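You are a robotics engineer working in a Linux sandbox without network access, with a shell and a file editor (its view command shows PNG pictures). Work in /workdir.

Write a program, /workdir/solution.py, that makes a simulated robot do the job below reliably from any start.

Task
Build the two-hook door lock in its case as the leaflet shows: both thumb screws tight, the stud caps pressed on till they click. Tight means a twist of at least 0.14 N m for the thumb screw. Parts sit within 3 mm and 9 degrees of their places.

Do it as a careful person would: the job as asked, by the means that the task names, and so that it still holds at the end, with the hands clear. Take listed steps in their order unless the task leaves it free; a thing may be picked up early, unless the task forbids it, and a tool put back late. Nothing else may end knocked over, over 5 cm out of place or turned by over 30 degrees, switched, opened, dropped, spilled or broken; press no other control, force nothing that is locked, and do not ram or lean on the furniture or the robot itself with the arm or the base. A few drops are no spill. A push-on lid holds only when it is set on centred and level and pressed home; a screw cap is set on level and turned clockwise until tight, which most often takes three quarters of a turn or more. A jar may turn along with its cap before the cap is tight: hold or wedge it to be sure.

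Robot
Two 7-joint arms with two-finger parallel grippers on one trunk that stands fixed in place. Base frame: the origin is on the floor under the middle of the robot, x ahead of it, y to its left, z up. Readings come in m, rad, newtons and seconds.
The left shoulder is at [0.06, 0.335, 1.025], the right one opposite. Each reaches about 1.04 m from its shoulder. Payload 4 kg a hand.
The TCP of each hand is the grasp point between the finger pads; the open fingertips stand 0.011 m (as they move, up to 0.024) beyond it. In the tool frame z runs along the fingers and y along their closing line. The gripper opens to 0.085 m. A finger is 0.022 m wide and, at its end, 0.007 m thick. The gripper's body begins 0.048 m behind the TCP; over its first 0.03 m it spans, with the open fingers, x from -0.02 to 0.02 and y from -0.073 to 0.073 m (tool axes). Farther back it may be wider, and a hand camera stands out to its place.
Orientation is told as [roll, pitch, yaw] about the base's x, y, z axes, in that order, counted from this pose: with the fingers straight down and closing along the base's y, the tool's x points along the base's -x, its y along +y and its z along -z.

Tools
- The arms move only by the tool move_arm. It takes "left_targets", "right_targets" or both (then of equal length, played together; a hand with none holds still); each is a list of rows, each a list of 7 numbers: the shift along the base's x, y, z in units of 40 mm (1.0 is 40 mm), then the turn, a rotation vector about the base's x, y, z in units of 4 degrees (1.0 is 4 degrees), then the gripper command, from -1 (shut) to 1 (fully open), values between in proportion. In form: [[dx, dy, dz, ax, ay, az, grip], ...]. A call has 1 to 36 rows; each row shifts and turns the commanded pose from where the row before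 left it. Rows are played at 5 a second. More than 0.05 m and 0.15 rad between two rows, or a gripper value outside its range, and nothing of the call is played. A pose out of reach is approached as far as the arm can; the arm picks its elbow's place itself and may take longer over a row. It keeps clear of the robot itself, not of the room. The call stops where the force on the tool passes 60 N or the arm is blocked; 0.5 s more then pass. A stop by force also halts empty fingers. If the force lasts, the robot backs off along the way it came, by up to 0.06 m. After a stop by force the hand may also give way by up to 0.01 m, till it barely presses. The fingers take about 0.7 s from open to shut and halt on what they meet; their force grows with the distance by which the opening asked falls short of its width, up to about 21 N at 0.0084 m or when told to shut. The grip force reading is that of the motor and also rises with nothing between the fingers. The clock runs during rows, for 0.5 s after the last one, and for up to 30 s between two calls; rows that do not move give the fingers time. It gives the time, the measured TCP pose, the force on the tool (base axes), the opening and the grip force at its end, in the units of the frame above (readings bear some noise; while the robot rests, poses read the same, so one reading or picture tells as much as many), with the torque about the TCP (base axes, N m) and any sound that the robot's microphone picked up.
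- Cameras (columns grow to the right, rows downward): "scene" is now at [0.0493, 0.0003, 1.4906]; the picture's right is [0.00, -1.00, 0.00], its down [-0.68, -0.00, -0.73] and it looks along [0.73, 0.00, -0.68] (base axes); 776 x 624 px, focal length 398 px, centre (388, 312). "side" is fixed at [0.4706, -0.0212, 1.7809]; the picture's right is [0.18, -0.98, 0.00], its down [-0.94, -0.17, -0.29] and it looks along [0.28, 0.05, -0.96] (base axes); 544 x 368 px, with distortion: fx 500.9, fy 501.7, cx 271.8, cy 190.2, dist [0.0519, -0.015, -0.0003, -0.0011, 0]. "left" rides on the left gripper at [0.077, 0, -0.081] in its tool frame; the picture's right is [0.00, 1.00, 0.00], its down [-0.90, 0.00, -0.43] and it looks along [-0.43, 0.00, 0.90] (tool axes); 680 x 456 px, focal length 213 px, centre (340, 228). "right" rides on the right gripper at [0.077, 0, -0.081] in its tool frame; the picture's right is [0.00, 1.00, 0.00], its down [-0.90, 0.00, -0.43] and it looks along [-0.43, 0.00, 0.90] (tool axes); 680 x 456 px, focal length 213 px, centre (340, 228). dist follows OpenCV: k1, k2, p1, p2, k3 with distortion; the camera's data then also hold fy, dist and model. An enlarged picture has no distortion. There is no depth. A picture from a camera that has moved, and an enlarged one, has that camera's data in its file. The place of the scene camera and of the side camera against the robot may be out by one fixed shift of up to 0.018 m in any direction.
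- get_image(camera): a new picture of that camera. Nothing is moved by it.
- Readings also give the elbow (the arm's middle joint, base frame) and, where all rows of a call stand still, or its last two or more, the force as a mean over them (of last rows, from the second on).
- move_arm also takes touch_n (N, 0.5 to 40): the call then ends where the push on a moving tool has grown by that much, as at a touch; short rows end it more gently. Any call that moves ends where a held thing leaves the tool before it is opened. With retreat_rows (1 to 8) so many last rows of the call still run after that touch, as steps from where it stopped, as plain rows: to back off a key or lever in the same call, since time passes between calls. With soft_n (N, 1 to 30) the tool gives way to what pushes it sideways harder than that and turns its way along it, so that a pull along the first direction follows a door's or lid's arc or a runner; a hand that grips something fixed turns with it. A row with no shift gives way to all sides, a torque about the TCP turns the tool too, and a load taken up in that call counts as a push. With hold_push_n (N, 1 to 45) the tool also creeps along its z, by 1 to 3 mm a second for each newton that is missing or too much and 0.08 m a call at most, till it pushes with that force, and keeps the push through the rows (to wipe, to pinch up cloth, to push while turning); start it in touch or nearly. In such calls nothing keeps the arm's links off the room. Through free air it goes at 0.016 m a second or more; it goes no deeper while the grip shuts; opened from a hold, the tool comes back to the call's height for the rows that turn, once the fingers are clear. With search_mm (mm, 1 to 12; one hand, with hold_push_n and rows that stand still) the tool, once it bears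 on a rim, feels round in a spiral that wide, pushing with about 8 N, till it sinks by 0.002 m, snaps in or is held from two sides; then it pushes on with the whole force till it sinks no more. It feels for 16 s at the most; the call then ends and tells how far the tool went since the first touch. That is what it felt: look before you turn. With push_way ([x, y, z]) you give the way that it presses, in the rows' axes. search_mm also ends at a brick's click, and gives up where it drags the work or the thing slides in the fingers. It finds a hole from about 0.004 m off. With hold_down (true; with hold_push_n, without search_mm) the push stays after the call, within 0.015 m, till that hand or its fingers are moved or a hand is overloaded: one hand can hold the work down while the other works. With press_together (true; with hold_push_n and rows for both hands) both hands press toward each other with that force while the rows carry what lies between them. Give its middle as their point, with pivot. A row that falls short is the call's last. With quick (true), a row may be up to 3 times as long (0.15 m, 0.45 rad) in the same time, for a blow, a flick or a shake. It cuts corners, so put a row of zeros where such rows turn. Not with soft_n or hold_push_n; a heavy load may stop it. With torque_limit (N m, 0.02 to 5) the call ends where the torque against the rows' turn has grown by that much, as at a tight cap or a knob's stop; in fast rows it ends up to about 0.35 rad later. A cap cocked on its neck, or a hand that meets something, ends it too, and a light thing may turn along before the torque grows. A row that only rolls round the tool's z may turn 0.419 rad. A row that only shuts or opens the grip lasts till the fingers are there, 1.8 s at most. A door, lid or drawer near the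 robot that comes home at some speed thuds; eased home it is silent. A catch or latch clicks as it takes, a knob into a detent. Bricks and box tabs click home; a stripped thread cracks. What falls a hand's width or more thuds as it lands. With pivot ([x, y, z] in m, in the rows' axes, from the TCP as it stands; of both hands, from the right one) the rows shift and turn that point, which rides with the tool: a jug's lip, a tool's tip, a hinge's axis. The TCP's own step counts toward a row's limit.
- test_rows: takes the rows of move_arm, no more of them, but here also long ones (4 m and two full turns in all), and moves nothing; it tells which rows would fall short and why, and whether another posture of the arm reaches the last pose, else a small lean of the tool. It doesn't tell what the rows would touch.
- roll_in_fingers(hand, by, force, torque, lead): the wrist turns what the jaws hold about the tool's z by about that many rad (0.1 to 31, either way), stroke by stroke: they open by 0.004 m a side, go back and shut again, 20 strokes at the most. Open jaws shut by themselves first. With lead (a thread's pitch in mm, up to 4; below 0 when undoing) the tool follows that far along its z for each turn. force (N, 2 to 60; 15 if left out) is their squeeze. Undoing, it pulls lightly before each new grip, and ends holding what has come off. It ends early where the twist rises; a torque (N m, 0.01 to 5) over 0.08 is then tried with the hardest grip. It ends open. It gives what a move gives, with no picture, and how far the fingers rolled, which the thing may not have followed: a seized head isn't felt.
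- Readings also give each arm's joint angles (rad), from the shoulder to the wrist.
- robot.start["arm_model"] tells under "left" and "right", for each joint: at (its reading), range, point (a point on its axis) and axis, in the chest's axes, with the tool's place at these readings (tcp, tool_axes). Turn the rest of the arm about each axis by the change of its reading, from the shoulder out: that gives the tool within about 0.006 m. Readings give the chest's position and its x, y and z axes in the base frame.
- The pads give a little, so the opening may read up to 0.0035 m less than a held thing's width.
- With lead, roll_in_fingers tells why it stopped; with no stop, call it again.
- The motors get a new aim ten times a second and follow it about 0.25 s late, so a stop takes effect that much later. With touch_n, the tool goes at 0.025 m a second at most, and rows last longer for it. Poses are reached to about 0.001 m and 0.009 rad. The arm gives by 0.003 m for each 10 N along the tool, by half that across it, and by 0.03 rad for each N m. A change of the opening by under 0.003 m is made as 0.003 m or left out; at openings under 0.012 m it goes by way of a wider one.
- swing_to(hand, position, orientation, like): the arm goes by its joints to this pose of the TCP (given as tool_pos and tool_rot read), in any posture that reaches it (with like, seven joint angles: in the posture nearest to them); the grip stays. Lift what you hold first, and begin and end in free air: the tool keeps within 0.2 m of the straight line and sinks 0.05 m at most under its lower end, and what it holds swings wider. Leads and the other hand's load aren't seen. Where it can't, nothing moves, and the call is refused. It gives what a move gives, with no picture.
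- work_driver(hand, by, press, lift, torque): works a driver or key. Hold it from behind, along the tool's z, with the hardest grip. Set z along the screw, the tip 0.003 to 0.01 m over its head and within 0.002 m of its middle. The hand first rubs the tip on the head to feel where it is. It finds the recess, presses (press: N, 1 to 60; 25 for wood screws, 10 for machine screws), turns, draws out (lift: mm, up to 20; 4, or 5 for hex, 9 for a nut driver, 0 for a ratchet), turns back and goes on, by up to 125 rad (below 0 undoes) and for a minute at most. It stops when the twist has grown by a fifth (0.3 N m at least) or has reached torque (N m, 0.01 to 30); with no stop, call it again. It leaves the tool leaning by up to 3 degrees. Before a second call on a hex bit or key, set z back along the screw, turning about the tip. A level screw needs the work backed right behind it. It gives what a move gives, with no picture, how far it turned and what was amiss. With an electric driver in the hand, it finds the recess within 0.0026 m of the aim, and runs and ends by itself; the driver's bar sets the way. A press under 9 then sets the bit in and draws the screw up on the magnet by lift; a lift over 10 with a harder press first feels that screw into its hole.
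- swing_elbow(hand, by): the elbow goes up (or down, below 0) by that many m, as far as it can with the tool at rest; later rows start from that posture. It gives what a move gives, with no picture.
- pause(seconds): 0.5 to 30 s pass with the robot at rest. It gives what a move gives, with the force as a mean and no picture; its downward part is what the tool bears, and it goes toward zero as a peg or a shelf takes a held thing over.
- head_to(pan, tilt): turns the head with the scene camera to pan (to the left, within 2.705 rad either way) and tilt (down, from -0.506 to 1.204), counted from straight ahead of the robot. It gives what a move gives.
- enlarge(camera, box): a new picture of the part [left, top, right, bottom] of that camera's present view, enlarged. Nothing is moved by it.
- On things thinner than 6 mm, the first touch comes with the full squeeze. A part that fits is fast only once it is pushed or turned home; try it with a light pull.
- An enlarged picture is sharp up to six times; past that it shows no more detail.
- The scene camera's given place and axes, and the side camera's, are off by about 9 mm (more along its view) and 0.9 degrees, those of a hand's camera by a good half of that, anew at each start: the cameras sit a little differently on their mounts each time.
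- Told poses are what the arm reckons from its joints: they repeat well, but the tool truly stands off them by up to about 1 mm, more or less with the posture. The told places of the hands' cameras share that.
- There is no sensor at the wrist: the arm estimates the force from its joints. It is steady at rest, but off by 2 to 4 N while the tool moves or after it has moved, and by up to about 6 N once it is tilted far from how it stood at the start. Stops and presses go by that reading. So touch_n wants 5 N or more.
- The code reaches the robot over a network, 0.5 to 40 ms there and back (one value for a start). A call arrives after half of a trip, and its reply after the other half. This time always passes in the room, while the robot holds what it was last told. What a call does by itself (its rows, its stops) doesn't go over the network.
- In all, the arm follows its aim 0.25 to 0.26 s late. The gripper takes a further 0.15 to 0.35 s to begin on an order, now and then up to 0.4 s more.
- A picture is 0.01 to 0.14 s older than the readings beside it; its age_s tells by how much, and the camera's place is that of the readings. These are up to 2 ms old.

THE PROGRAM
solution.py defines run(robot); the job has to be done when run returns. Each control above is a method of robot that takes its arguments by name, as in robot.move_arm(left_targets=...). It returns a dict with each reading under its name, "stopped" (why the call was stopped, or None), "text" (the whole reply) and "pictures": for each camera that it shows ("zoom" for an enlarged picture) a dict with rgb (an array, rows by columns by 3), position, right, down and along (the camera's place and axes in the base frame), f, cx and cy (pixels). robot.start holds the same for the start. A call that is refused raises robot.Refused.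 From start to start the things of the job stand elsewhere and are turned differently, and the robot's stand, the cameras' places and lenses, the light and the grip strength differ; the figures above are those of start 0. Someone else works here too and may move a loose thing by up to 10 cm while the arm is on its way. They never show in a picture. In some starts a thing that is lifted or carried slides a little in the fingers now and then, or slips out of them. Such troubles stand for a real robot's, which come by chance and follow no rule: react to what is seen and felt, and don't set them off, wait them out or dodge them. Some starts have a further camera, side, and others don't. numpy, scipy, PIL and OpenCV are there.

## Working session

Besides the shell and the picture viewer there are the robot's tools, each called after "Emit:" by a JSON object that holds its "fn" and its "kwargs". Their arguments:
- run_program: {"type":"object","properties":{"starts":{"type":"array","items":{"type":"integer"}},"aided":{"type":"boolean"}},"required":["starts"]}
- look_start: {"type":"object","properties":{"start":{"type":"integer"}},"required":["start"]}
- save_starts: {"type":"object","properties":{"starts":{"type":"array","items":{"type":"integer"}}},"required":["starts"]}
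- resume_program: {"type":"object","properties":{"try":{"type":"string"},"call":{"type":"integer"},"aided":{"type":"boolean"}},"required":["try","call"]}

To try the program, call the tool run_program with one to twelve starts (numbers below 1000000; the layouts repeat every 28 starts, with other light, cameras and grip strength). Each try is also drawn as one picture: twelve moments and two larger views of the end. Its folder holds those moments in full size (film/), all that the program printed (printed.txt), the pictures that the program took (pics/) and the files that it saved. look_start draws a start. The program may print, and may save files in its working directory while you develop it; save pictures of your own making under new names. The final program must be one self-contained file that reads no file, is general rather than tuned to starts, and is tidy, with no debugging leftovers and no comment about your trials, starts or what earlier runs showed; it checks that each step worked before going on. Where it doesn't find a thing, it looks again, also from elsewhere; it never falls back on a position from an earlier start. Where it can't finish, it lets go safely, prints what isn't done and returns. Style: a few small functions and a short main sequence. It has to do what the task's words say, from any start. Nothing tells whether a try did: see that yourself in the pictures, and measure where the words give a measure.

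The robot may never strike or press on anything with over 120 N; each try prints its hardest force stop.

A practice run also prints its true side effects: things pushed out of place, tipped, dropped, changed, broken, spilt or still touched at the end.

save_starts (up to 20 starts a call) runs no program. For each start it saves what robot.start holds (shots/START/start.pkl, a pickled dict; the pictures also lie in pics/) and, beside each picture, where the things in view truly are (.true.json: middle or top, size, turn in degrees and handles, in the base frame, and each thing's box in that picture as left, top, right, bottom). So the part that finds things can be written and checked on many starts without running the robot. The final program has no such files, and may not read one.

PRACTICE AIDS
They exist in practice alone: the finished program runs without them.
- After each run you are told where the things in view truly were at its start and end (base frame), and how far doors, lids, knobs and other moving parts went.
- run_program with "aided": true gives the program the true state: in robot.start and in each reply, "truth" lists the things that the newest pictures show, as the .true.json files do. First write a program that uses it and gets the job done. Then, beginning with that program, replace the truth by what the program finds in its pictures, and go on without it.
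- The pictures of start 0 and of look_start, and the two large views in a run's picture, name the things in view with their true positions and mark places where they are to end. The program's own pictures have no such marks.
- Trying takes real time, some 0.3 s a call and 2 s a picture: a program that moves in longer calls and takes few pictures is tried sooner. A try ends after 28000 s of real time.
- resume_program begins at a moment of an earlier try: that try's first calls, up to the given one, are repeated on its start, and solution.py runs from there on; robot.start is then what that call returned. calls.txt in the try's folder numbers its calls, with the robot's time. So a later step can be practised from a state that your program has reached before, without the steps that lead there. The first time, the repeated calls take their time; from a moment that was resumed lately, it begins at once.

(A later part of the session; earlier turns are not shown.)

```bash
cd /workdir; cat src/00_head.py src/10_geometry.py src/20_parts.py src/22_kinds.py src/25_gripper.py
```

```text
"""Builds the two-hook door lock. Lengths are in mm and angles in degrees unless a name says otherwise."""
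import itertools
from dataclasses import dataclass
from functools import cache, cached_property

import cv2
import numpy as np
from numpy.linalg import inv, norm
from scipy import ndimage
from scipy.optimize import linear_sum_assignment
from scipy.spatial.distance import cdist
from scipy.spatial.transform import Rotation

VOXEL = 0.5
LOWER, UPPER = 0, -1
X, Y, Z = np.eye(3)
# ---------------------------------------------------------------- poses and solids

def pose(xyz=(0, 0, 0), yaw=0.0, rot=None):
    """A 4 x 4 pose from a place and either a yaw or a rotation matrix."""
    T = np.eye(4)
    T[:3, :3] = turn((0, 0, yaw)) if rot is None else rot
    T[:3, 3] = xyz
    return T


def turn(vector):
    return Rotation.from_rotvec(np.array(vector, float), degrees=True).as_matrix()


def turn_vector(rot):
    return Rotation.from_matrix(rot[:3, :3]).as_rotvec(degrees=True)


def apply(T, points):
    return np.asarray(points, float) @ T[:3, :3].T + T[:3, 3]


def nudge(T, step):
    """T shifted by step[:3] and turned about its own origin by step[3:]."""
    return pose(T[:3, 3] + step[:3], rot=turn(step[3:]) @ T[:3, :3])


def offset(T, origin):
    """The step that nudges origin to T."""
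    return np.r_[T[:3, 3] - origin[:3, 3], turn_vector(T[:3, :3] @ origin[:3, :3].T)]


def freedom(T, shifts, turns, frame=None):
    """The likely nudges of T as columns: shifts along and turns about the axes of a frame (the base's, at T)."""
    frame = pose(T[:3, 3]) if frame is None else frame
    axes, arm = frame[:3, :3], T[:3, 3] - frame[:3, 3]
    swing = np.radians(np.cross(axes.T, arm).T)
    return np.block([[axes, swing], [np.zeros((3, 3)), axes]]) * np.r_[shifts, turns]


def unit(v):
    return v / np.maximum(norm(v, axis=-1, keepdims=True), 1e-9)


def arccos(value):
    return np.degrees(np.arccos(np.clip(value, -1, 1)))


def righting(up):
    """The least turn that makes a direction point straight up."""
    return turn(arccos(up[2]) * (unit(np.cross(up, Z)) if norm(up[:2]) > 1e-6 else X))


def heading(degrees):
    return np.array([np.cos(np.radians(degrees)), np.sin(np.radians(degrees))])


def bearing(v):
    return np.degrees(np.arctan2(v[1], v[0]))


def circle(r, x=0.0, y=0.0, corners=28):
    return heading(np.arange(corners) * 360 / corners).T * r + (x, y)


def rectangle(x0, x1, y0, y1, r=0.0):
    (x0, x1), (y0, y1) = sorted((x0, x1)), sorted((y0, y1))
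    corners = np.array([(x1 - r, y1 - r), (x0 + r, y1 - r), (x0 + r, y0 + r), (x1 - r, y0 + r)])
    if not r:
        return corners
    return np.array([c + r * heading(90 * k + a) for k, c in enumerate(corners) for a in (0, 30, 60, 90)])


def mirrored(half):
    """A whole outline from its half at x >= 0."""
    return np.array(list(half) + [(-x, y) for x, y in half[::-1] if x])


def box_crossing(low, high, points, way):
    """How far along its way each point's ray enters and leaves a box."""
    cuts = np.stack([(low - points) / (way + 1e-9), (high - points) / (way + 1e-9)])
    return np.maximum(cuts.min(0).max(-1), 0.5), cuts.max(0).min(-1)


class Solid:
    """An outline drawn out from low to high along an axis, whose place in the outline z then takes.

    top and foot are (height, inset) of a taper at that end; a hole takes material away and shows one rim."""

    def __init__(self, outline, low, high, top=None, foot=None, hole=False, rim=UPPER, along="z"):
        outline = np.array(outline, float)
        x, y = outline.T
        if (np.sum(x * np.roll(y, -1) - y * np.roll(x, -1)) < 0) != hole:
            outline = outline[::-1]
        outward = unit(np.roll(outline, -1, 0) - outline)[:, ::-1] * (1, -1)
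        before = np.roll(outward, 1, 0)
        mitre = (outward + before) / (1 + np.sum(outward * before, 1))[:, None]
        levels = [(low, foot[1]), (low + foot[0], 0)] if foot else [(low, 0)]
        levels += [(high - top[0], 0), (high, top[1])] if top else [(high, 0)]
        self.rings = np.array([np.c_[outline - mitre * inset, np.full(len(x), z)] for z, inset in levels])
        self.hole, self.rim, self.axes = hole, rim, {"x": [2, 1, 0], "y": [0, 2, 1], "z": [0, 1, 2]}[along]

    def edges(self):
        """The edges as (start, end, normal of one face, normal of the other)."""
        here, ahead = self.rings, np.roll(self.rings, -1, 1)
        sides = unit(np.cross(ahead[:-1] - here[:-1], here[1:] - here[:-1]))
        cap = np.broadcast_to((0.0, 0.0, 1.0), here[:1].shape)
        faces = np.concatenate([-cap, sides, cap])
        around = np.stack([here, ahead, faces[:-1], faces[1:]], 2)
        upright = np.stack([here[:-1], here[1:], sides, np.roll(sides, 1, 1)], 2)
        edges = around[self.rim] if self.hole else np.concatenate([around, upright])
        return edges.reshape(-1, 4, 3)[..., self.axes]

    def draw(self, mask, project):
        """Draws the solid's silhouette into a mask."""
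        rings = np.round(project(self.rings[..., self.axes]) * 16).astype(np.int32)
        walls = np.stack([rings[0], np.roll(rings[0], 1, 0), np.roll(rings[-1], 1, 0), rings[-1]], 1)
        for face in (*rings, *walls):
            cv2.fillPoly(mask, [face], 1, shift=4)

    def stamp(self, filled, corner):
        """Draws the solid into a voxel grid."""
        grid = filled.transpose(self.axes)
        rings = (self.rings - corner[self.axes]) / VOXEL
        heights = rings[:, 0, 2]
        for k in range(max(0, round(heights[0]) - self.hole), min(grid.shape[2], round(heights[-1]) + 1 + self.hole)):
            at = np.interp(k, heights, np.arange(len(rings)))
            below = min(int(at), len(rings) - 2)
            outline = rings[below] + (at - below) * (rings[below + 1] - rings[below])
            mask = np.zeros(grid.shape[:2], np.uint8)
            cv2.fillPoly(mask, [np.round(outline[:, 1::-1] * 16).astype(np.int32)], 1, shift=4)
            grid[:, :, k][mask > 0] = not self.hole


class Shape:
    """A rigid body made of solids, with its edges, its inside and points on its skin."""

    def __init__(self, *solids):
        self.solids = solids
        self.measure(np.concatenate([solid.edges() for solid in solids]))

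    def measure(self, edges):
        self.edges, one, other = edges, edges[:, 2], edges[:, 3]
        self.sharp = (np.sum(one * other, 1) < 0.6) | (np.maximum(one[:, 2], other[:, 2]) > 0.999)
        self.low, self.high = self.edges[:, 0].min(0), self.edges[:, 0].max(0)
        self.middle, self.radius = (self.low + self.high) / 2, norm(self.high - self.low) / 2
        self.corner = self.low - 2 * VOXEL
        self.corners = np.array(list(itertools.product(*zip(self.low, self.high))))

    @cached_property
    def filled(self):
        grid = np.zeros(np.ceil((self.high - self.corner) / VOXEL).astype(int) + 3, bool)
        for solid in self.solids:
            solid.stamp(grid, self.corner)
        return grid

    @cached_property
    def centroid(self):
        return np.argwhere(self.filled).mean(0) * VOXEL + self.corner

    @cached_property
    def core(self):
        return ndimage.binary_erosion(self.filled)

    @cached_property
    def skin(self):
        cells = np.argwhere(self.filled & ~self.core)
        cells = cells[np.random.default_rng(0).permutation(len(cells))]
        points = cells[np.unique(cells // 4, axis=0, return_index=True)[1]] * VOXEL + self.corner
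        return np.clip(points, self.low, self.high)

    def draw(self, mask, T, project):
        for solid in self.solids:
            if not solid.hole:
                solid.draw(mask, lambda points: project(apply(T, points)))

    def hides(self, points, eye):
        """Which of the points lie behind this body as seen from the eye (all in its frame)."""
        way = unit(eye - points)
        enter, leave = box_crossing(self.low, self.high, points, way)
        hidden = np.zeros(len(points), bool)
        crossing = np.flatnonzero(leave > enter)
        if len(crossing):
            steps = np.linspace(enter[crossing], leave[crossing], int(min(70, (leave - enter).max() / 0.7)) + 2)
            cells = np.round((points[crossing] + steps[..., None] * way[crossing] - self.corner) / VOXEL).astype(int)
            hidden[crossing] = self.core[cells[..., 0], cells[..., 1], cells[..., 2]].any(0)
        return hidden


class Assembly(Shape):
    """Several (shape, pose) pairs taken as one body."""

    def __init__(self, bodies):
        self.bodies = bodies
        self.measure(np.concatenate([shape.edges @ T[:3, :3].T + np.outer((1, 1, 0, 0), T[:3, 3]) for shape, T in bodies]))
        self.skin = np.concatenate([apply(T, shape.skin) for shape, T in bodies])

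    def draw(self, mask, T, project):
        for shape, place in self.bodies:
            shape.draw(mask, T @ place, project)

    def hides(self, points, eye):
        return np.any([shape.hides(apply(inv(T), points), apply(inv(T), eye)) for shape, T in self.bodies], 0)
# ---------------------------------------------------------------- the shapes of the parts

BEVEL = (0.3, 0.3)
BOTH = (-1, 1)
STAND_HOLES = (-50, 0, 50)


def pin(r, x, y, low, high, taper=(3.0, 1.2)):
    return Solid(circle(r, x, y), low, high, top=taper)


def bore(r, x, y, low, high, rim=UPPER):
    return Solid(circle(r, x, y), low, high, hole=True, rim=rim)


def block(x0, x1, y0, y1, low, high, r=0.0, **kind):
    return Solid(rectangle(x0, x1, y0, y1, r), low, high, **kind)


def case_shape():
    ring = heading(np.linspace(129, 411, 12)).T
    solids = [block(-110, 110, -31, 31, 0, 3, r=4, top=BEVEL), block(-20, 20, 28, 31, 0, 7.5, top=BEVEL),
              block(18, 40, -22.3, 1.3, 3, 8), block(19.2, 38.8, -21.1, 0.1, 3, 8, hole=True),
              block(-37.6, -20.4, -25, 4.5, 3, 8), block(-36.3, -21.7, -25, 3.2, 3, 8, hole=True),
              Solid(np.r_[15.1 * ring, 13.8 * ring[::-1]] + (0, -5), 3, 8)]
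    for s in BOTH:
        solids += [block(20 * s, 110 * s, 28, 31, 0, 21, top=BEVEL), block(107 * s, 110 * s, -26.5, 31, 0, 21, top=BEVEL),
                   block(20 * s, 44 * s, 16.5, 28, 3, 8), block(21.4 * s, 42.6 * s, 17.8, 27.5, 3, 8, hole=True),
                   pin(6.5, 96 * s, 17, 3, 21, (0.5, 0.5)), bore(2.8, 96 * s, 17, 9, 21),
                   pin(3.5, 92 * s, -11, 3, 29), pin(4, 58 * s, -5, 3, 19.5)]
        solids += [pin(2, x * s, y, 3, 9, (2.5, 1)) for x, y in ((8.7, 13), (49.3, -22), (66.7, -22))]
    return Shape(*solids)


CRANK = [(6, 9.6), (6, 17), (4.2, 21.2), (0, 23)]


def hook_shape():
    boss = mirrored([(6, -9.6), (9.2, -6.3), (11, -2.3), (11, 2.3), (9.2, 6.3)] + CRANK)
    claw = [(-6, -38), (-2.9, -44), (4.1, -47), (13, -46), (19, -41), (21, -34), (20, -29.1), (14.1, -29.1),
            (13, -35), (10, -37), (6, -35)]
    return Shape(Solid(list(boss) + claw, 0, 9, top=BEVEL), bore(4.5, 0, 0, 0, 9), pin(2.5, 0, 17, 9, 17))


def hub_shape():
    disc = [(2, -11.8), (5.8, -10.5), (9, -7.9), (11.1, -4.4), (11.9, -0.5), (11.4, 3.4), (9.7, 6.9), (7, 9.5)]
    return Shape(Solid(mirrored(disc + CRANK), 0, 9, top=BEVEL), block(-4.65, 4.65, -4.65, 4.65, 0, 9, hole=True),
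                 pin(2.5, 0, 17, 9, 17))


def faceplate_shape():
    outline = [(125, 0), (125, 18), (-125, 18), (-125, 0)]
    for x, height in ((-58, 10), (-29, 12), (58, 10)):
        outline += [(x - 7, 0), (x - 7, height), (x + 7, height), (x + 7, 0)]
    solids = [Solid(outline, -20, -16, along="y")]
    for s in BOTH:
        solids += [block(82 * s, 102 * s, -16, 10, 0, 12), bore(4.05, 92 * s, 0, 0, 12)]
    return Shape(*solids)


def cover_shape():
    solids = [block(-110, 110, -29, 29, 0, 3, r=4, top=BEVEL), bore(6.5, 0, -7, 0, 3)]
    for s in BOTH:
        solids += [bore(3.3, 96 * s, 15, 0, 3), bore(4.1, 92 * s, -13, 0, 3), pin(3, 62 * s, 16, 3, 28, (3, 1))]
    return Shape(*solids)


def backplate_shape():
    return Shape(block(-76, 76, -24, 24, 0, 9, r=9, top=(0.5, 0.5)), bore(6.5, 0, -10, 0, 9), bore(9, -32, -8, 0, 9),
                 bore(3.55, -62, 13, 0, 9), bore(3.55, 62, 13, 0, 9))


def handle_shape():
    arch = mirrored([(34, 41.8), (42, 38.2), (46, 30), (47, 0), (36.3, 0), (34, 25), (29.2, 29.6)])
    foot = mirrored([(7.2, 44.3), (9, 54), (9, 62), (7.8, 66.5), (4.5, 69.8), (0, 71)])[:, ::-1]
    solids = [Solid(arch, -7, 7, top=(1, 1), foot=(1, 1), along="y")]
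    for s in BOTH:
        solids += [Solid(foot * (s, 1), 0, 8, top=(0.5, 0.5)), bore(3.55, 62 * s, 0, 0, 8)]
    return Shape(*solids)


def lever_shape():
    half = [(0, -9.5), (4.7, -8.2), (8.2, -4.7), (9.5, 0), (8.1, 5.1), (5, 28), (2.4, 31)]
    return Shape(Solid(mirrored(half)[:, ::-1], 0, 16, top=(0.6, 0.6)),
                 block(-4.5, 4.5, -4.5, 4.5, 0, 13, hole=True, rim=LOWER))


SHAPES = {
    "case": case_shape(), "hook": hook_shape(), "hub": hub_shape(), "faceplate": faceplate_shape(),
    "cover": cover_shape(), "backplate": backplate_shape(), "handle": handle_shape(), "lever": lever_shape(),
    "plunger": Shape(Solid(mirrored([(2, -21), (6, -15), (6, 21)]), 0, 11, top=BEVEL)),
    "detent": Shape(block(-8, 8, -9, 9, 0, 13.2, top=BEVEL, foot=(0.5, 0.5)), bore(3.6, 0, 0, 13, 13.2)),
    "guide": Shape(block(-9, 9, -4, 4, 0, 15.8, top=(0.5, 0.5), foot=(0.5, 0.5))),
    "bar": Shape(block(-70, 70, -6.5, 6.5, 0, 6, r=4.5, top=BEVEL), *(bore(3.35, x, 0, 0, 6) for x in (-58, 0, 58))),
    "screw": Shape(Solid(circle(9.9), 11.5, 22, top=(0.7, 0.7), foot=(0.7, 0.7)), Solid(circle(3), 0, 11.5, foot=(2, 1))),
    "spindle": Shape(block(-4, 4, -4, 4, 0, 43, top=(2, 1.5))),
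    "cylinder": Shape(Solid(circle(8.5), 0, 22, top=(0.7, 0.7), foot=(1.5, 1)), bore(5.5, 0, 0, 21.8, 22),
                      block(-0.7, 0.7, -4.3, 4.3, 21, 22, hole=True)),
    "cap": Shape(Solid(circle(7), 0, 12, top=(2, 3)), bore(3.7, 0, 0, 0, 8, LOWER)),
    "rack": Shape(block(-40, 40, -5, 5, 0, 4), block(40, 50, -65, 65, 0, 10), block(-50, -40, -65, 65, 0, 10)),
    "stand": Shape(block(-75, 75, -16, 16, 0, 18.5, r=3, top=(0.5, 0.5)), *(bore(3.1, x, 0, 4, 18.5) for x in STAND_HOLES)),
}
# ---------------------------------------------------------------- the kinds of parts, and the leaflet's steps

@dataclass(frozen=True)
class Grip:
    """Two opposite faces of a part: their distance, the bearing of the line between them (None for a round part),
    and their extent along the pads and in height. The pads' middle may be set off by shift to either side."""
    width: float
    across: float
    span: tuple
    heights: tuple
    shift: float = 6.0
    centre: tuple = (0, 0)
    cost: float = 0.0


@dataclass(eq=False)
class Kind:
    """How many there are, their colour, the least turn that leaves one the same, how high over its seat one enters,
    its grips, its directions that may point down after a fall, and how far over its seat the fingers may have to stop."""
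    name: str
    count: int
    tone: str
    period: int
    entry: float = 0.0
    grips: tuple = ()
    falls: tuple = ()
    drop: float = 0.0

    @cached_property
    def shape(self):
        return SHAPES[self.name]

    def grounded(self, rot):
        """Its pose, so turned, on the plane z = 0."""
        return pose((0, 0, -(self.shape.edges[:, 0] @ rot[2]).min()), rot=rot)

    @cached_property
    def rests(self):
        """The poses in which it can lie, the upright one first."""
        return [self.grounded(righting(-unit(np.array(down, float)))) for down in (-Z, *self.falls)]

    def leans(self, rest):
        """The poses in which it may be let go to come down into a rest: tipped towards each rest that is less upright."""
        leans = [rest]
        for up in (rest[:3, :3] @ other[2, :3] for other in self.rests if other[2, 2] < rest[2, 2] - 0.01):
            tipped = [self.grounded(turn(by * unit(np.cross(up, Z))) @ rest[:3, :3]) for by in range(90)]
            rise = np.diff([apply(T, self.shape.centroid)[2] for T in tipped])
            balance = 5 + np.argmax(rise[5:] < 0)
            leans += [tipped[balance - 17]] if balance > 22 else []
        return leans

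    def settled(self, T):
        """Where it comes to lie when it is let go at T, on the table."""
        up = max((T[:3, :3] @ rest[2, :3] for rest in self.rests), key=lambda up: up[2])
        pivot = min(apply(T, self.shape.edges[:, 0]), key=lambda point: point[2])
        return pose(pivot, rot=righting(up)) @ pose(-pivot) @ T

    def yaws(self, rest, step):
        """The yaws that give it different looks in a rest."""
        return np.arange(0, self.period if abs(rest[2, 2]) > 0.999 else 360, step)


ROUND = 30
CRANK_PIN = Grip(5, None, (-1, 1), (9, 15), 7, (0, 17), 7)
KINDS = {kind.name: kind for kind in (
    Kind("case", 1, "grey", 360, 0, (Grip(62, 90, (-19, 19), (0, 3)),)),
    Kind("plunger", 1, "brass", 360, 3,
         (Grip(12, 0, (-17, 17), (0, 11), 7, (0, 2)), Grip(42, 90, (-2, 2), (0, 11), cost=2)), (X,)),
    Kind("detent", 1, "red", 180, 3, (Grip(16, 0, (-9, 9), (0, 13)), Grip(18, 90, (-8, 8), (0, 13))), (X, Y, Z)),
    Kind("guide", 2, "pale", 180, 18, (Grip(18, 0, (-4, 4), (0, 15), 9), Grip(8, 90, (-9, 9), (0, 15))), (X, Y)),
    Kind("hub", 1, "brass", 360, 6,
         (Grip(23.8, 0, (-2, 2), (0, 9)), Grip(34.8, 90, (-1, 1), (0, 9), 5, (0, 5.6), 1), CRANK_PIN),
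         ((0, -0.28, 0.96),), 1.5),
    Kind("hook", 2, "grey", 360, 16.5,
         (Grip(22, 0, (-2, 2), (0, 9)), Grip(70, 93, (-2, 2), (0, 9), 5, (2, -12), 4), CRANK_PIN),
         ((0, -0.13, 0.99),), 2.5),
    Kind("bar", 1, "brass", 180, 8, (Grip(13, 90, (-40, 40), (0, 6), 8),)),
    Kind("faceplate", 1, "grey", 360, 26,
         (Grip(4, 90, (-22, 22), (0, 18), 7, (0, -18)), *(Grip(20, 0, (-10, 10), (0, 12), 8, (92 * s, -2), 15) for s in BOTH)),
         (-Y,)),
    Kind("cover", 1, "grey", 360, 8,
         (Grip(58, 90, (-40, 40), (0, 3), 8), *(Grip(6, None, (-1, 1), (3, 25), 0, (62 * s, 16), 8) for s in BOTH)),
         drop=2.0),
    Kind("screw", 2, "brass", ROUND, 8, (Grip(19.8, None, (-1, 1), (12, 21)),), (X, Z, (0.84, 0, -0.54))),
    Kind("backplate", 1, "pale", 360, 25, (Grip(48, 90, (-40, 40), (0, 9), 12),)),
    Kind("spindle", 1, "black", 90, 30, (Grip(8, 0, (-4, 4), (22, 41), 8), Grip(8, 90, (-4, 4), (22, 41), 8)), (X,)),
    Kind("lever", 1, "black", 360, 13, (Grip(19, 90, (-1, 1), (0, 15)), Grip(40.5, 0, (-1, 1), (0, 15), 5, (10.75, 0), 2)),
         ((0.16, -0.99, 0), (0.16, 0.99, 0), Z)),
    Kind("cylinder", 1, "brass", 180, 9, (Grip(17, None, (-1, 1), (2, 21)),), (X, Z)),
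    Kind("handle", 1, "pale", 180, 16,
         (Grip(14, 90, (-29, 29), (30, 41), 10), *(Grip(12.3, 0, (-6, 6), (9, 25), 12, (40.5 * s, 0), 9) for s in BOTH)),
         ((0, 1, 0.06),)),
    Kind("cap", 2, "black", ROUND, 8, (Grip(14, None, (-1, 1), (0, 10)),), (X, Z)),
    Kind("rack", 1, "brass", 180), Kind("stand", 1, "brass", 180))}

# The parts in the leaflet's order, before and after the screws are tightened, each with its seat in the case's frame.
INSIDE = [("plunger", -29, -20, 3), ("detent", 29, -10.5, 3), ("guide", -32, 24, 3), ("guide", 32, 24, 3),
          ("hub", 0, -5, 3), ("hook", -58, -5, 3), ("hook", 58, -5, 3), ("bar", 0, 12, 12), ("faceplate", 0, -11, 3),
          ("cover", 0, 2, 21), ("screw", -96, 17, 16.2), ("screw", 96, 17, 16.2)]
OUTSIDE = [("backplate", 0, 5, 24), ("spindle", 0, -5, 3), ("lever", 0, -5, 33), ("cylinder", -32, -3, 24),
           ("handle", 0, 18, 33), ("cap", -62, 18, 41), ("cap", 62, 18, 41)]
LEAFLET = INSIDE + OUTSIDE
TIGHT_SCREW_HEIGHT = 12.0
# What a part goes onto or into, where that is not the case.
MATES = {"screw": "cover", "backplate": "cover", "spindle": "hub", "lever": "spindle", "cylinder": "backplate",
         "handle": "cover", "cap": "cover"}


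@dataclass(eq=False)
class Thing:
    """A part where it is in the base frame, its seat once it is in the lock, and whether it may have had a fall."""
    kind: Kind
    pose: np.ndarray
    seat: np.ndarray = None
    fallen: bool = False

    @property
    def body(self):
        return self.kind.shape, self.pose

    @property
    def middle(self):
        return apply(self.pose, self.kind.shape.middle)

    @property
    def corners(self):
        return apply(self.pose, self.kind.shape.corners)

    @property
    def skin(self):
        return apply(self.pose, self.kind.shape.skin)

    @property
    def upright(self):
        return self.pose[2, 2] > 0.98
# ---------------------------------------------------------------- the gripper, in its tool frame

FULLY_OPEN = 85.2
PAD_WIDTH, PAD_LENGTH, PAD_THICKNESS = 22.0, 37.5, 7.3


def fingertip(opening):
    """How far the fingertips stand beyond the TCP."""
    return np.sqrt(57.49 ** 2 - (opening / 2 - 5.7) ** 2) - 33.08


def gripper_boxes(narrow, wide=None):
    """(low, high) corners of boxes round the hand while its opening goes from narrow to wide."""
    inner, outer, tip = narrow / 2, (narrow if wide is None else wide) / 2, fingertip(narrow)
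    finger = np.array([[(-11, inner, tip - PAD_LENGTH), (11, outer + PAD_THICKNESS, tip)],
                       [(-11, inner, tip - 45), (11, outer + 13.3, tip - 6)],
                       [(-20, inner, -85), (20, outer + 32, tip - 37)]])
    body = [[(-22, -73, -85), (22, 73, -48)], [(-45, -60, -330), (45, 60, -78)], [(52, -24, -115), (104, 24, -52)],
            [(-62, -24, -155), (-35, 24, -95)], [(0, -48, -215), (100, 48, -150)]]
    return np.concatenate([finger, np.sort(finger * (1, -1, 1), axis=1), body])


def open_fingers_shape():
    """The open pads and the palm, on which a hand's camera is gauged."""
    tip = fingertip(FULLY_OPEN)
    pad = mirrored([(11, tip - PAD_LENGTH)] + [(6.28, tip - 4.72) + 4.72 * heading(a) for a in (0, 22.5, 45, 67.5, 90)])
    palm = mirrored([(15.16, -55), (15.16, -49.27), (7.79, -49.27), (0, -51.34)])[:, ::-1]
    layers = [sorted((inner * s, outer * s)) for s in BOTH for inner, outer in ((42.76, 44.33), (44.33, 49.4))]
    return Shape(*(Solid(pad, *layer, along="y") for layer in layers), Solid(palm, 8.47, 11.47, along="x"))


OPEN_FINGERS = open_fingers_shape()
KNUCKLES = np.array([[(-15, 47, -50), (15, 62, -29)], [(-15, -62, -50), (15, -47, -29)], [(-15, 36, -60), (15, 62, -38)],
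                     [(-15, -62, -60), (15, -36, -38)], [(-20, -25, -75), (12.5, 25, -54.5)]])
```

```bash
cd /workdir; cat src/30_vision.py src/35_survey.py
```

```text
# ---------------------------------------------------------------- fitting shapes to pictures

def greenness(rgb, least=0.06, surely=0.13):
    """From 0 to 1: how much a colour is that of the table."""
    red, green, blue = np.moveaxis(rgb, -1, 0)
    return np.clip(((green - np.maximum(red, blue)) / (green + 15) - least) / (surely - least), 0, 1)


def tint_of(rgb):
    """The gains that take a camera's colour cast out of a picture with the table in it."""
    small = cv2.resize(rgb.astype(np.float32), None, fx=0.2, fy=0.2, interpolation=cv2.INTER_AREA).reshape(-1, 3)
    green = greenness(small, 0.0, 1.0)
    table = np.median(small[green >= 0.7 * np.percentile(green, 95)], 0)
    return np.float32((0.81, 1, 0.81) * table[[1, 1, 1]] / table)


def balanced(rgb, tint):
    """A picture with its cast taken out and its exposure evened out on the table's green."""
    rgb = rgb * tint
    table = rgb[::4, ::4, 1][greenness(rgb[::4, ::4]) > 0.5]
    return rgb * np.float32(170 / np.median(table)) if len(table) > 500 else rgb


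class View:
    """A picture with its camera's pose, and the boxes of the hand (in the tool's frame) that stand in it."""

    def __init__(self, rgb, f, centre, camera, tool, boxes):
        self.rgb, self.f, self.centre = rgb, f, np.array(centre, float)
        self.camera, self.eye, self.tool, self.boxes = camera, camera[:3, 3], tool, boxes
        self.size = np.array(rgb.shape[1::-1])
        self.smooth = cv2.GaussianBlur(rgb, (0, 0), 0.8)

    def project(self, points):
        local = (points - self.eye) @ self.camera[:3, :3]
        return self.f * local[..., :2] / np.maximum(local[..., 2:], 1.0) + self.centre

    def cast(self, pixels, height):
        """Where the rays through pixels meet the level plane at a height."""
        pixels = (np.asarray(pixels, float) - self.centre) / self.f
        rays = np.concatenate([pixels, np.ones_like(pixels[..., :1])], -1) @ self.camera[:3, :3].T
        return self.eye + rays * (height - self.eye[2]) / np.minimum(rays[..., 2:], -0.05)

    def pixel_slopes(self, points):
        """How each point's pixel moves with the point: N x 2 x 3."""
        axes = self.camera[:3, :3].T
        local = (points - self.eye) @ axes.T
        return self.f / local[:, 2, None, None] * (axes[:2] - (local[:, :2] / local[:, 2:])[..., None] * axes[2])

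    def scale(self, point):
        """Pixels per mm at a point."""
        return self.f / max(1.0, (point - self.eye) @ self.camera[:3, 2])

    def colours(self, pixels):
        flat = pixels.reshape(len(pixels), -1, 2).astype(np.float32)
        values = cv2.remap(self.smooth, flat, None, cv2.INTER_LINEAR, borderMode=cv2.BORDER_REPLICATE)
        return values.reshape(pixels.shape[:-1] + (3,))

    def shows(self, points, others=()):
        """Which points are in the picture and behind neither the hand nor the other (shape, pose) pairs."""
        pixels = self.project(points)
        shown = np.all((pixels > 3) & (pixels < self.size - 4), 1)
        back = inv(self.tool)
        near = apply(back, points)[:, None]
        enter, leave = box_crossing(self.boxes[:, 0], self.boxes[:, 1], near, unit(apply(back, self.eye) - near))
        shown &= ~np.any(leave > enter, 1)
        for shape, T in others:
            back = inv(T)
            shown[shown] = ~shape.hides(apply(back, points[shown]), apply(back, self.eye))
        return shown

    def silhouette(self, shape, T, margin=0, zoom=1.0):
        """The shape's mask in a window round it, and that window's top left pixel."""
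        pixels = zoom * self.project(apply(T, shape.corners))
        corner = np.floor(pixels.min(0)).astype(int) - margin
        mask = np.zeros(np.minimum(np.ceil(pixels.max(0)).astype(int) + margin + 1 - corner, 3000)[::-1], np.uint8)
        shape.draw(mask, T, lambda points: zoom * self.project(points) - corner)
        return mask, corner


@dataclass
class Contour:
    """Points on the edges of a body that a view shows, their outward normals there, and which lie on its outline."""
    view: View
    points: np.ndarray
    normals: np.ndarray
    outline: np.ndarray
    spacing: float

    @property
    def weights(self):
        return np.where(self.outline, 1.0, 0.5)

    def pose_slopes(self, T):
        """How far each point moves along its normal, in pixels, with a nudge of T."""
        slopes = np.einsum("ni,nij->nj", self.normals, self.view.pixel_slopes(self.points))
        return np.c_[slopes, np.radians(np.cross(self.points - T[:3, 3], slopes))]

    def bareness(self):
        """The share of the outline just inside of which the picture shows the table."""
        inset = max(3.0, 0.8 * self.view.scale(self.points[0]))
        colours = self.view.colours((self.view.project(self.points) - inset * self.normals)[:, None])[:, 0]
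        return np.sum(self.outline & (greenness(colours) > 0.9) & (colours[:, 1] > 110)) / max(1, self.outline.sum())

    def edges(self, reach):
        """The picture's edges along each normal: their offsets in pixels, and strengths from 0 to 1."""
        along = np.arange(-reach - 4, reach + 5)
        across = self.normals[:, None, ::-1] * (1, -1) * np.array([-1.5, 0, 1.5])[:, None]
        line = self.view.project(self.points)[:, None] + along[:, None] * self.normals[:, None]
        profile = self.view.colours(line[:, :, None] + across[:, None]).mean(2)
        slope = norm(profile[:, 4:-2] - profile[:, 2:-4], axis=2) / 2
        left, mid, right = slope[:, :-2], slope[:, 1:-1], slope[:, 2:]
        peak = (mid > left) & (mid >= right)
        where = along[4:-4] + peak * (left - right) / np.minimum(2 * (left - 2 * mid + right), -1e-6)
        strength = peak * mid ** 2 / (mid ** 2 + 4.0 ** 2) * (mid / (ndimage.maximum_filter1d(mid, 7, axis=1) + 1e-6)) ** 2
        green = greenness(profile)
        before, after = green[:, 1:-7], green[:, 7:-1]
        return where, strength * np.where(self.outline[:, None], 1 - 0.7 * before, 1 - 0.7 * np.minimum(before, after))


def contour(shape, T, view, others=(), spacing=3.0, most=500):
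    """What a view shows of a shape's outline and sharp edges."""
    start, end, one, other = shape.edges.transpose(1, 0, 2)
    sight = apply(inv(T), view.eye) - start
    facing = (np.sum(one * sight, 1) > 0).astype(int) + (np.sum(other * sight, 1) > 0)
    seen = np.flatnonzero((facing == 1) | (facing == 2) & shape.sharp)
    a, b = apply(T, start[seen]), apply(T, end[seen])
    run = view.project(b) - view.project(a)
    length = np.minimum(norm(run, axis=1), 3000) / facing[seen] + 1e-9
    ends = np.cumsum(length)
    spacing = max(spacing, ends[-1] / (3 * most))
    marks = np.arange(0, ends[-1], spacing)
    k = np.searchsorted(ends, marks)
    points = b[k] - ((ends[k] - marks) / length[k])[:, None] * (b - a)[k]
    keep = np.flatnonzero(view.shows(points, [(shape, T)] + list(others)))
    spacing *= max(1, len(keep) / most)
    keep = keep[np.linspace(0, len(keep) - 1, min(most, len(keep))).astype(int)]
    points, k = points[keep], k[keep]
    normals = unit(run[k])[:, ::-1] * (1, -1)
    outward = np.einsum("nij,nj->ni", view.pixel_slopes(points), (one + other)[seen[k]] @ T[:3, :3].T)
    normals *= np.where(np.sum(normals * outward, 1) < 0, -1, 1)[:, None]
    return Contour(view, points, normals, facing[seen[k]] == 1, spacing)


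@dataclass
class Fit:
    """A pose, the share of the shape's edges that the pictures bear out there, and those edges' length in pixels."""
    pose: np.ndarray
    support: float
    length: float = 0.0

    @property
    def evidence(self):
        return (self.support - 0.35) * self.length


def best_fit(fits):
    return max(fits, key=lambda found: found.support)


DRAWS = np.random.default_rng(0).normal(size=(2500, 6)) * np.linspace(0, 1.6, 2500)[:, None] ** 0.5


def best_draw(contours, T, spread, z, extent):
    """Of many poses within an extent of z, the one whose edges meet most of the pictures', and how closely they lie."""
    draws, score, gaps = extent * DRAWS, 0, []
    for c in contours:
        moves = c.pose_slopes(T) @ spread @ draws.T
        reach = int(np.clip(np.percentile(np.abs(moves[:, -200:]), 98), 4, 90))
        gaps.append(max(1.0, reach / 12))
        strength = c.edges(reach)[1]
        bell = -(np.arange(-round(2 * gaps[-1]), round(2 * gaps[-1]) + 1) / gaps[-1]) ** 2 / 6
        ridge = np.pad(ndimage.grey_dilation(strength, structure=bell[None]).clip(0), ((0, 0), (1, 1)))
        cells = np.clip(np.round(moves).astype(int) + reach + 1, 0, 2 * reach + 2)
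        score = score + c.weights @ np.take_along_axis(ridge, cells, 1)
    score = score / sum(c.weights.sum() for c in contours) - 0.004 * np.sum((z + draws) ** 2, 1)
    return z + draws[np.argmax(score)], max(gaps)


def pulled(contours, T, spread, z, blur):
    """One least-squares step of z towards the edges within about blur pixels, and the share of edges so found."""
    A, b, found = np.eye(6), -z, 0
    for c in contours:
        where, strength = c.edges(int(3 * blur) + 1)
        near = strength * np.exp(-where ** 2 / (2 * blur ** 2))
        total = near.sum(1)
        slopes = c.pose_slopes(T) @ spread
        weighted = slopes.T * c.weights * total / (total + 0.15) / (3 * blur) ** 2
        A, b = A + weighted @ slopes, b + weighted @ (np.sum(near * where, 1) / (total + 1e-9))
        found += c.weights @ near.max(1)
    return z + np.linalg.solve(A, b), found / sum(c.weights.sum() for c in contours)


def fit(shape, guess, spread, views, others=()):
    """The pose, some likely nudges (the columns of spread) from the guess, that lays a shape on the views' edges."""
    z, support, blur = np.zeros(6), 0.0, 1.0
    finest = max(1.0, 0.15 * views[0].scale(apply(guess, shape.middle)))
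    for extent in (1.0, 0.35, 0, 0, 0, 0, 0):
        T = nudge(guess, spread @ z)
        contours = [c for c in (contour(shape, T, view, others) for view in views) if len(c.points) > 11]
        if not contours:
            return Fit(guess, 0.0)
        if extent:
            z, blur = best_draw(contours, T, spread, z, extent)
            blur *= 2
        else:
            z, support = pulled(contours, T, spread, z, max(blur, finest))
            blur *= 0.6
    support *= min(1.0, 1.2 - 2 * np.mean([c.bareness() for c in contours]))
    return Fit(nudge(guess, spread @ z), support, sum(c.spacing * c.weights.sum() for c in contours))
# ---------------------------------------------------------------- finding the things on the table

TABLE = 740.0
RACKED = ("bar", "cover")


def tones(rgb):
    """For each tone of part, how well each pixel's colour suits it."""
    red, green, blue = np.moveaxis(rgb, -1, 0)
    warm, ruddy = (red - blue) / (red + blue + 30) > 0.19, (red - green) / (red + green + 30) > 0.21
    glare, dark = rgb.min(-1) > 150, rgb.max(-1) < 110
    suits = {"brass": warm & ~ruddy | glare, "red": ruddy, "black": dark & ~warm, "grey": ~warm, "pale": ~warm & ~dark}
    return {tone: np.where(fits, 1, 0.4).astype(np.float32) for tone, fits in suits.items()}


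def grown(mask, by):
    return cv2.dilate(mask.astype(np.uint8), cv2.getStructuringElement(cv2.MORPH_ELLIPSE, (2 * by + 1,) * 2)) > 0


def window(image, corner, size):
    """A part of an image, with zeros where it reaches beyond."""
    shift = np.float32([[1, 0, -corner[0]], [0, 1, -corner[1]]])
    return cv2.warpAffine(image, shift, (int(size[0]), int(size[1])), flags=cv2.INTER_NEAREST)


def stencil(mask, rim):
    """Weights that give the contrast between a mask and the rim round it."""
    ring = grown(mask, rim) & (mask == 0)
    return (0.5 * mask / max(1, mask.sum()) - 0.5 * ring / max(1, ring.sum())).astype(np.float32)


class Scan:
    """A view of the table, split into its green, the stuff on it that is yet to be named, and the rest."""

    def __init__(self, view):
        self.view, self.tones = view, tones(view.smooth)
        self.scale = view.scale(view.cast(view.centre, TABLE))
        self.green = greenness(view.smooth) > 0.5
        hand = np.zeros(self.green.shape, np.uint8)
        for box in view.boxes:
            corners = view.project(apply(view.tool, list(itertools.product(*box.T))))
            cv2.fillConvexPoly(hand, cv2.convexHull(corners.astype(np.int32)), 1)
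        wide = 2 * int(55 * self.scale) + 1
        rest = np.pad(~self.green, wide, constant_values=True).astype(np.uint8)
        beyond = cv2.morphologyEx(rest, cv2.MORPH_OPEN, np.ones((wide, wide), np.uint8))[wide:-wide, wide:-wide]
        self.stuff = ~self.green & ~grown(hand | beyond, 3)

    def shown(self, shape, T):
        """The share of a body that is in view."""
        return self.view.shows(apply(T, shape.skin[::len(shape.skin) // 40 + 1])).mean()

    def account_for(self, thing):
        mask, corner = self.view.silhouette(*thing.body, margin=8)
        self.stuff &= window(grown(mask, int(2 * self.scale)).astype(np.uint8), -corner, self.view.size) == 0

    def blobs(self):
        """The patches of stuff as (area in square mm, box, centre), largest first."""
        solid = cv2.morphologyEx(self.stuff.astype(np.uint8), cv2.MORPH_OPEN, np.ones((3, 3), np.uint8))
        _, _, stats, centres = cv2.connectedComponentsWithStats(grown(solid, 2).astype(np.uint8))
        blobs = [(s[4] / self.view.scale(self.view.cast(c, TABLE)) ** 2, s[:4], c) for s, c in zip(stats[1:], centres[1:])]
        return sorted((b for b in blobs if b[0] > 110), key=lambda b: -b[0])

    def evidence(self, kind, corner, size):
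        """In a window: 1 for stuff of the kind's colour, down to -1 for the table."""
        stuff, green = (window(mask.astype(np.uint8), corner, size) for mask in (self.stuff, self.green))
        return stuff * (2 * window(self.tones[kind.tone], corner, size) - 1) - green

    def contrast(self, kind, T):
        mask, corner = self.view.silhouette(kind.shape, T, margin=8)
        evidence, weights = self.evidence(kind, corner, mask.shape[::-1]), stencil(mask, int(2 * self.scale) + 1)
        return np.sum(evidence * weights) / (0.3 + 0.7 * np.abs(weights)[evidence != 0].sum())

    def match(self, kind, rest, box, centre):
        """The contrast and pose at which a kind, resting in one way, best covers a blob."""
        shape, view = kind.shape, self.view
        middle = apply(rest, shape.middle)
        spot = view.cast(centre, TABLE + middle[2])
        radius = shape.radius * view.scale(spot)
        zoom = min(1.0, (14 + shape.radius / 6) / radius)
        pad = int(max(radius, 2 * radius - box[2:].max())) + 12
        corner = box[:2] - pad
        evidence = self.evidence(kind, corner, box[2:] + 2 * pad)
        evidence = cv2.resize(evidence, None, fx=zoom, fy=zoom, interpolation=cv2.INTER_AREA)
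        best = (-1, None)
        for yaw in kind.yaws(rest, 5 if shape.radius > 60 else 15):
            T = pose(spot, yaw) @ pose(-middle) @ rest
            mask, at = view.silhouette(shape, T, margin=3, zoom=zoom)
            if np.all(np.less_equal(mask.shape, evidence.shape)):
                _, score, _, found = cv2.minMaxLoc(cv2.matchTemplate(evidence, stencil(mask, 2), cv2.TM_CCORR))
                if score > best[0]:
                    moved = view.cast(centre + corner + (found - at + 0.5) / zoom - 0.5, spot[2])
                    best = (score, pose(moved - spot) @ T)
        return best


def likeness(kind, guess, scans, others):
    """How well the scans that show it bear out a kind near a guessed pose, and the pose that the best of them gives."""
    shape, results = kind.shape, []
    racked, middle = kind.name in RACKED, apply(guess, shape.middle)
    spread = freedom(guess, (2.5, 2.5, 3 * racked), (3 * racked, 3 * racked, 2.5 if shape.radius > 60 else 7), pose(middle))
    for scan in scans:
        shown = scan.shown(shape, guess)
        if shown > 0.5:
            found = fit(shape, guess, spread, [scan.view], others)
            results.append((shown ** 4, (found.support + scan.contrast(kind, found.pose)) / 2, found.pose))
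    if not results:
        return Fit(guess, 0.0)
    weights, scores, poses = zip(*results)
    return Fit(poses[np.argmax(np.multiply(weights, scores))], np.average(scores, weights=weights))


def variants(kind, T, view):
    """The poses that look much like T in a view: turned end for end, and lower down for what may be off its rack."""
    middle = apply(T, kind.shape.middle)
    places = [view.cast(view.project(middle), middle[2] - drop) for drop in ((0, 8) if kind.name in RACKED else (0,))]
    return [pose(place, yaw) @ pose(-middle) @ T for place in places for yaw in (0, 180) if yaw in kind.yaws(T, 180)]


def name_blob(blob, scan, scans, options, others, crowd):
    """Fits of the (kind, rest) options that a blob may be, or be a part of where it is up to crowd times their size."""
    area, box, centre = blob
    spot, matches, fits = scan.view.cast(centre, TABLE), [], {}
    for kind, rest in options:
        rest = pose((0, 0, 9 if kind.name in RACKED else 0)) @ rest
        size = grown(scan.view.silhouette(kind.shape, pose(spot) @ rest, 2)[0], 2).sum() / scan.view.scale(spot) ** 2
        low, high = (0.45 / crowd, 12) if kind.shape.radius > 60 else (0.45, 1.7 * crowd)
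        if low < area / size < high:
            matches.append((*scan.match(kind, rest, box, centre), kind))
    least = max([0.3] + [score - 0.2 for score, _, _ in matches])
    for score, T, kind in matches:
        for guess in variants(kind, T, scan.view) if score > least else ():
            fits[kind] = best_fit([likeness(kind, guess, scans, others), fits.get(kind, Fit(guess, 0.0))])
    return fits


def find_things(scans, wanted, known):
    """The things that the scans show besides the known ones; wanted lists the kind of each that there should be.

    Where some are known already, the others may have had a fall."""
    sightings, things = [], list(known)

    def note(fits):
        kind = max(fits, key=lambda kind: fits[kind].support)
        sightings.append(fits)
        things.append(Thing(kind, fits[kind].pose))
        account_for(things[-1])

    def account_for(thing, spindle=KINDS["spindle"]):
        if thing.kind.name == "stand" and spindle in wanted:
            found = best_fit(likeness(spindle, thing.pose @ pose((x, 0, 4)), scans, [thing.body]) for x in STAND_HOLES)
            if found.support > 0.4:
                note({spindle: found})
        for scan in scans:
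            scan.account_for(thing)

    for thing in known:
        account_for(thing)
    for least, crowd in ((0.66, 1), (0.58, 1), (0.5, 4), (0.4, 4)):
        sure = [thing.kind for thing in things[len(known):]]
        options = [(kind, rest) for kind in dict.fromkeys(wanted) if sure.count(kind) < wanted.count(kind)
                   for rest in kind.rests[:None if known else 1]]
        for scan in scans:
            for blob in scan.blobs():
                x, y, width, height = blob[1]
                if scan.stuff[y:y + height, x:x + width].sum() > 0.4 * blob[0] * scan.scale ** 2:
                    fits = name_blob(blob, scan, scans, options, [t.body for t in things if t.kind.name in RACKED], crowd)
                    if fits and best_fit(fits.values()).support > least:
                        note(fits)
    scores = np.array([[fits[kind].support if kind in fits else 0 for kind in wanted] for fits in sightings])
    pairs = zip(*linear_sum_assignment(scores.reshape(len(sightings), len(wanted)), maximize=True))
    return [Thing(wanted[k], sightings[i][wanted[k]].pose, fallen=bool(known)) for i, k in pairs if scores[i, k] > 0.35]


def still_there(thing, scans, things):
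    """Whether the scans show a thing where it was, or can't tell."""
    others = [other.body for other in things if other is not thing and other.kind.name in RACKED + ("stand",)]
    found = likeness(thing.kind, thing.pose, scans, others)
    in_place = found.support > 0.55 and norm(apply(found.pose, thing.kind.shape.middle) - thing.middle) < 5
    return in_place or all(scan.shown(*thing.body) < 0.7 for scan in scans)


class Table:
    """A map of the table's top, and points on its backdrop: the leaflet that leans there and the wall beyond."""
    CELL, CORNER, SIZE = 4.0, np.array([380.0, -760.0]), (170, 380)

    def __init__(self, scans, things):
        cells = np.stack(np.indices(self.SIZE), -1).reshape(-1, 2) * self.CELL + self.CORNER
        points = np.c_[cells, np.full(len(cells), TABLE)]
        top = self.covered([thing.skin for thing in things])
        for scan in scans:
            pixels = scan.view.project(points).reshape(*self.SIZE, 2).astype(np.float32)
            top |= cv2.remap(scan.green.astype(np.uint8), pixels, None, cv2.INTER_NEAREST) > 0
        patches = ndimage.label(ndimage.binary_opening(ndimage.binary_closing(top, iterations=2), iterations=3))[0]
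        self.top = ndimage.binary_fill_holes(patches == np.bincount(patches[patches > 0]).argmax())
        columns = np.flatnonzero(self.top.any(0))[6:-6:2]
        edge = np.c_[self.SIZE[0] - self.top[::-1, columns].argmax(0), columns] * self.CELL + self.CORNER
        edge[edge[:, 0] > edge[:, 0].max() - 25, 0] += 30
        self.backdrop = np.concatenate([np.c_[edge + (0.2 * z + depth, 0), np.full(len(edge), TABLE + z)]
                                        for z in range(0, 300, 12) for depth in (0, 35, 70)])

    def cells(self, points):
        index = np.clip(np.round((points[..., :2] - self.CORNER) / self.CELL).astype(int), 0, np.array(self.SIZE) - 1)
        return index[..., 0], index[..., 1]

    def covered(self, clouds):
        grid = np.zeros(self.SIZE, bool)
        for points in clouds:
            grid[self.cells(points)] = True
        return grid

    def room(self, clouds, points, edge=True):
        """How far each of the points is from the clouds of points and, unless told not, from the table's edge."""
        free = (self.top | (not edge)) & ~self.covered(clouds)
        return self.CELL * ndimage.distance_transform_edt(free)[self.cells(points)]
```

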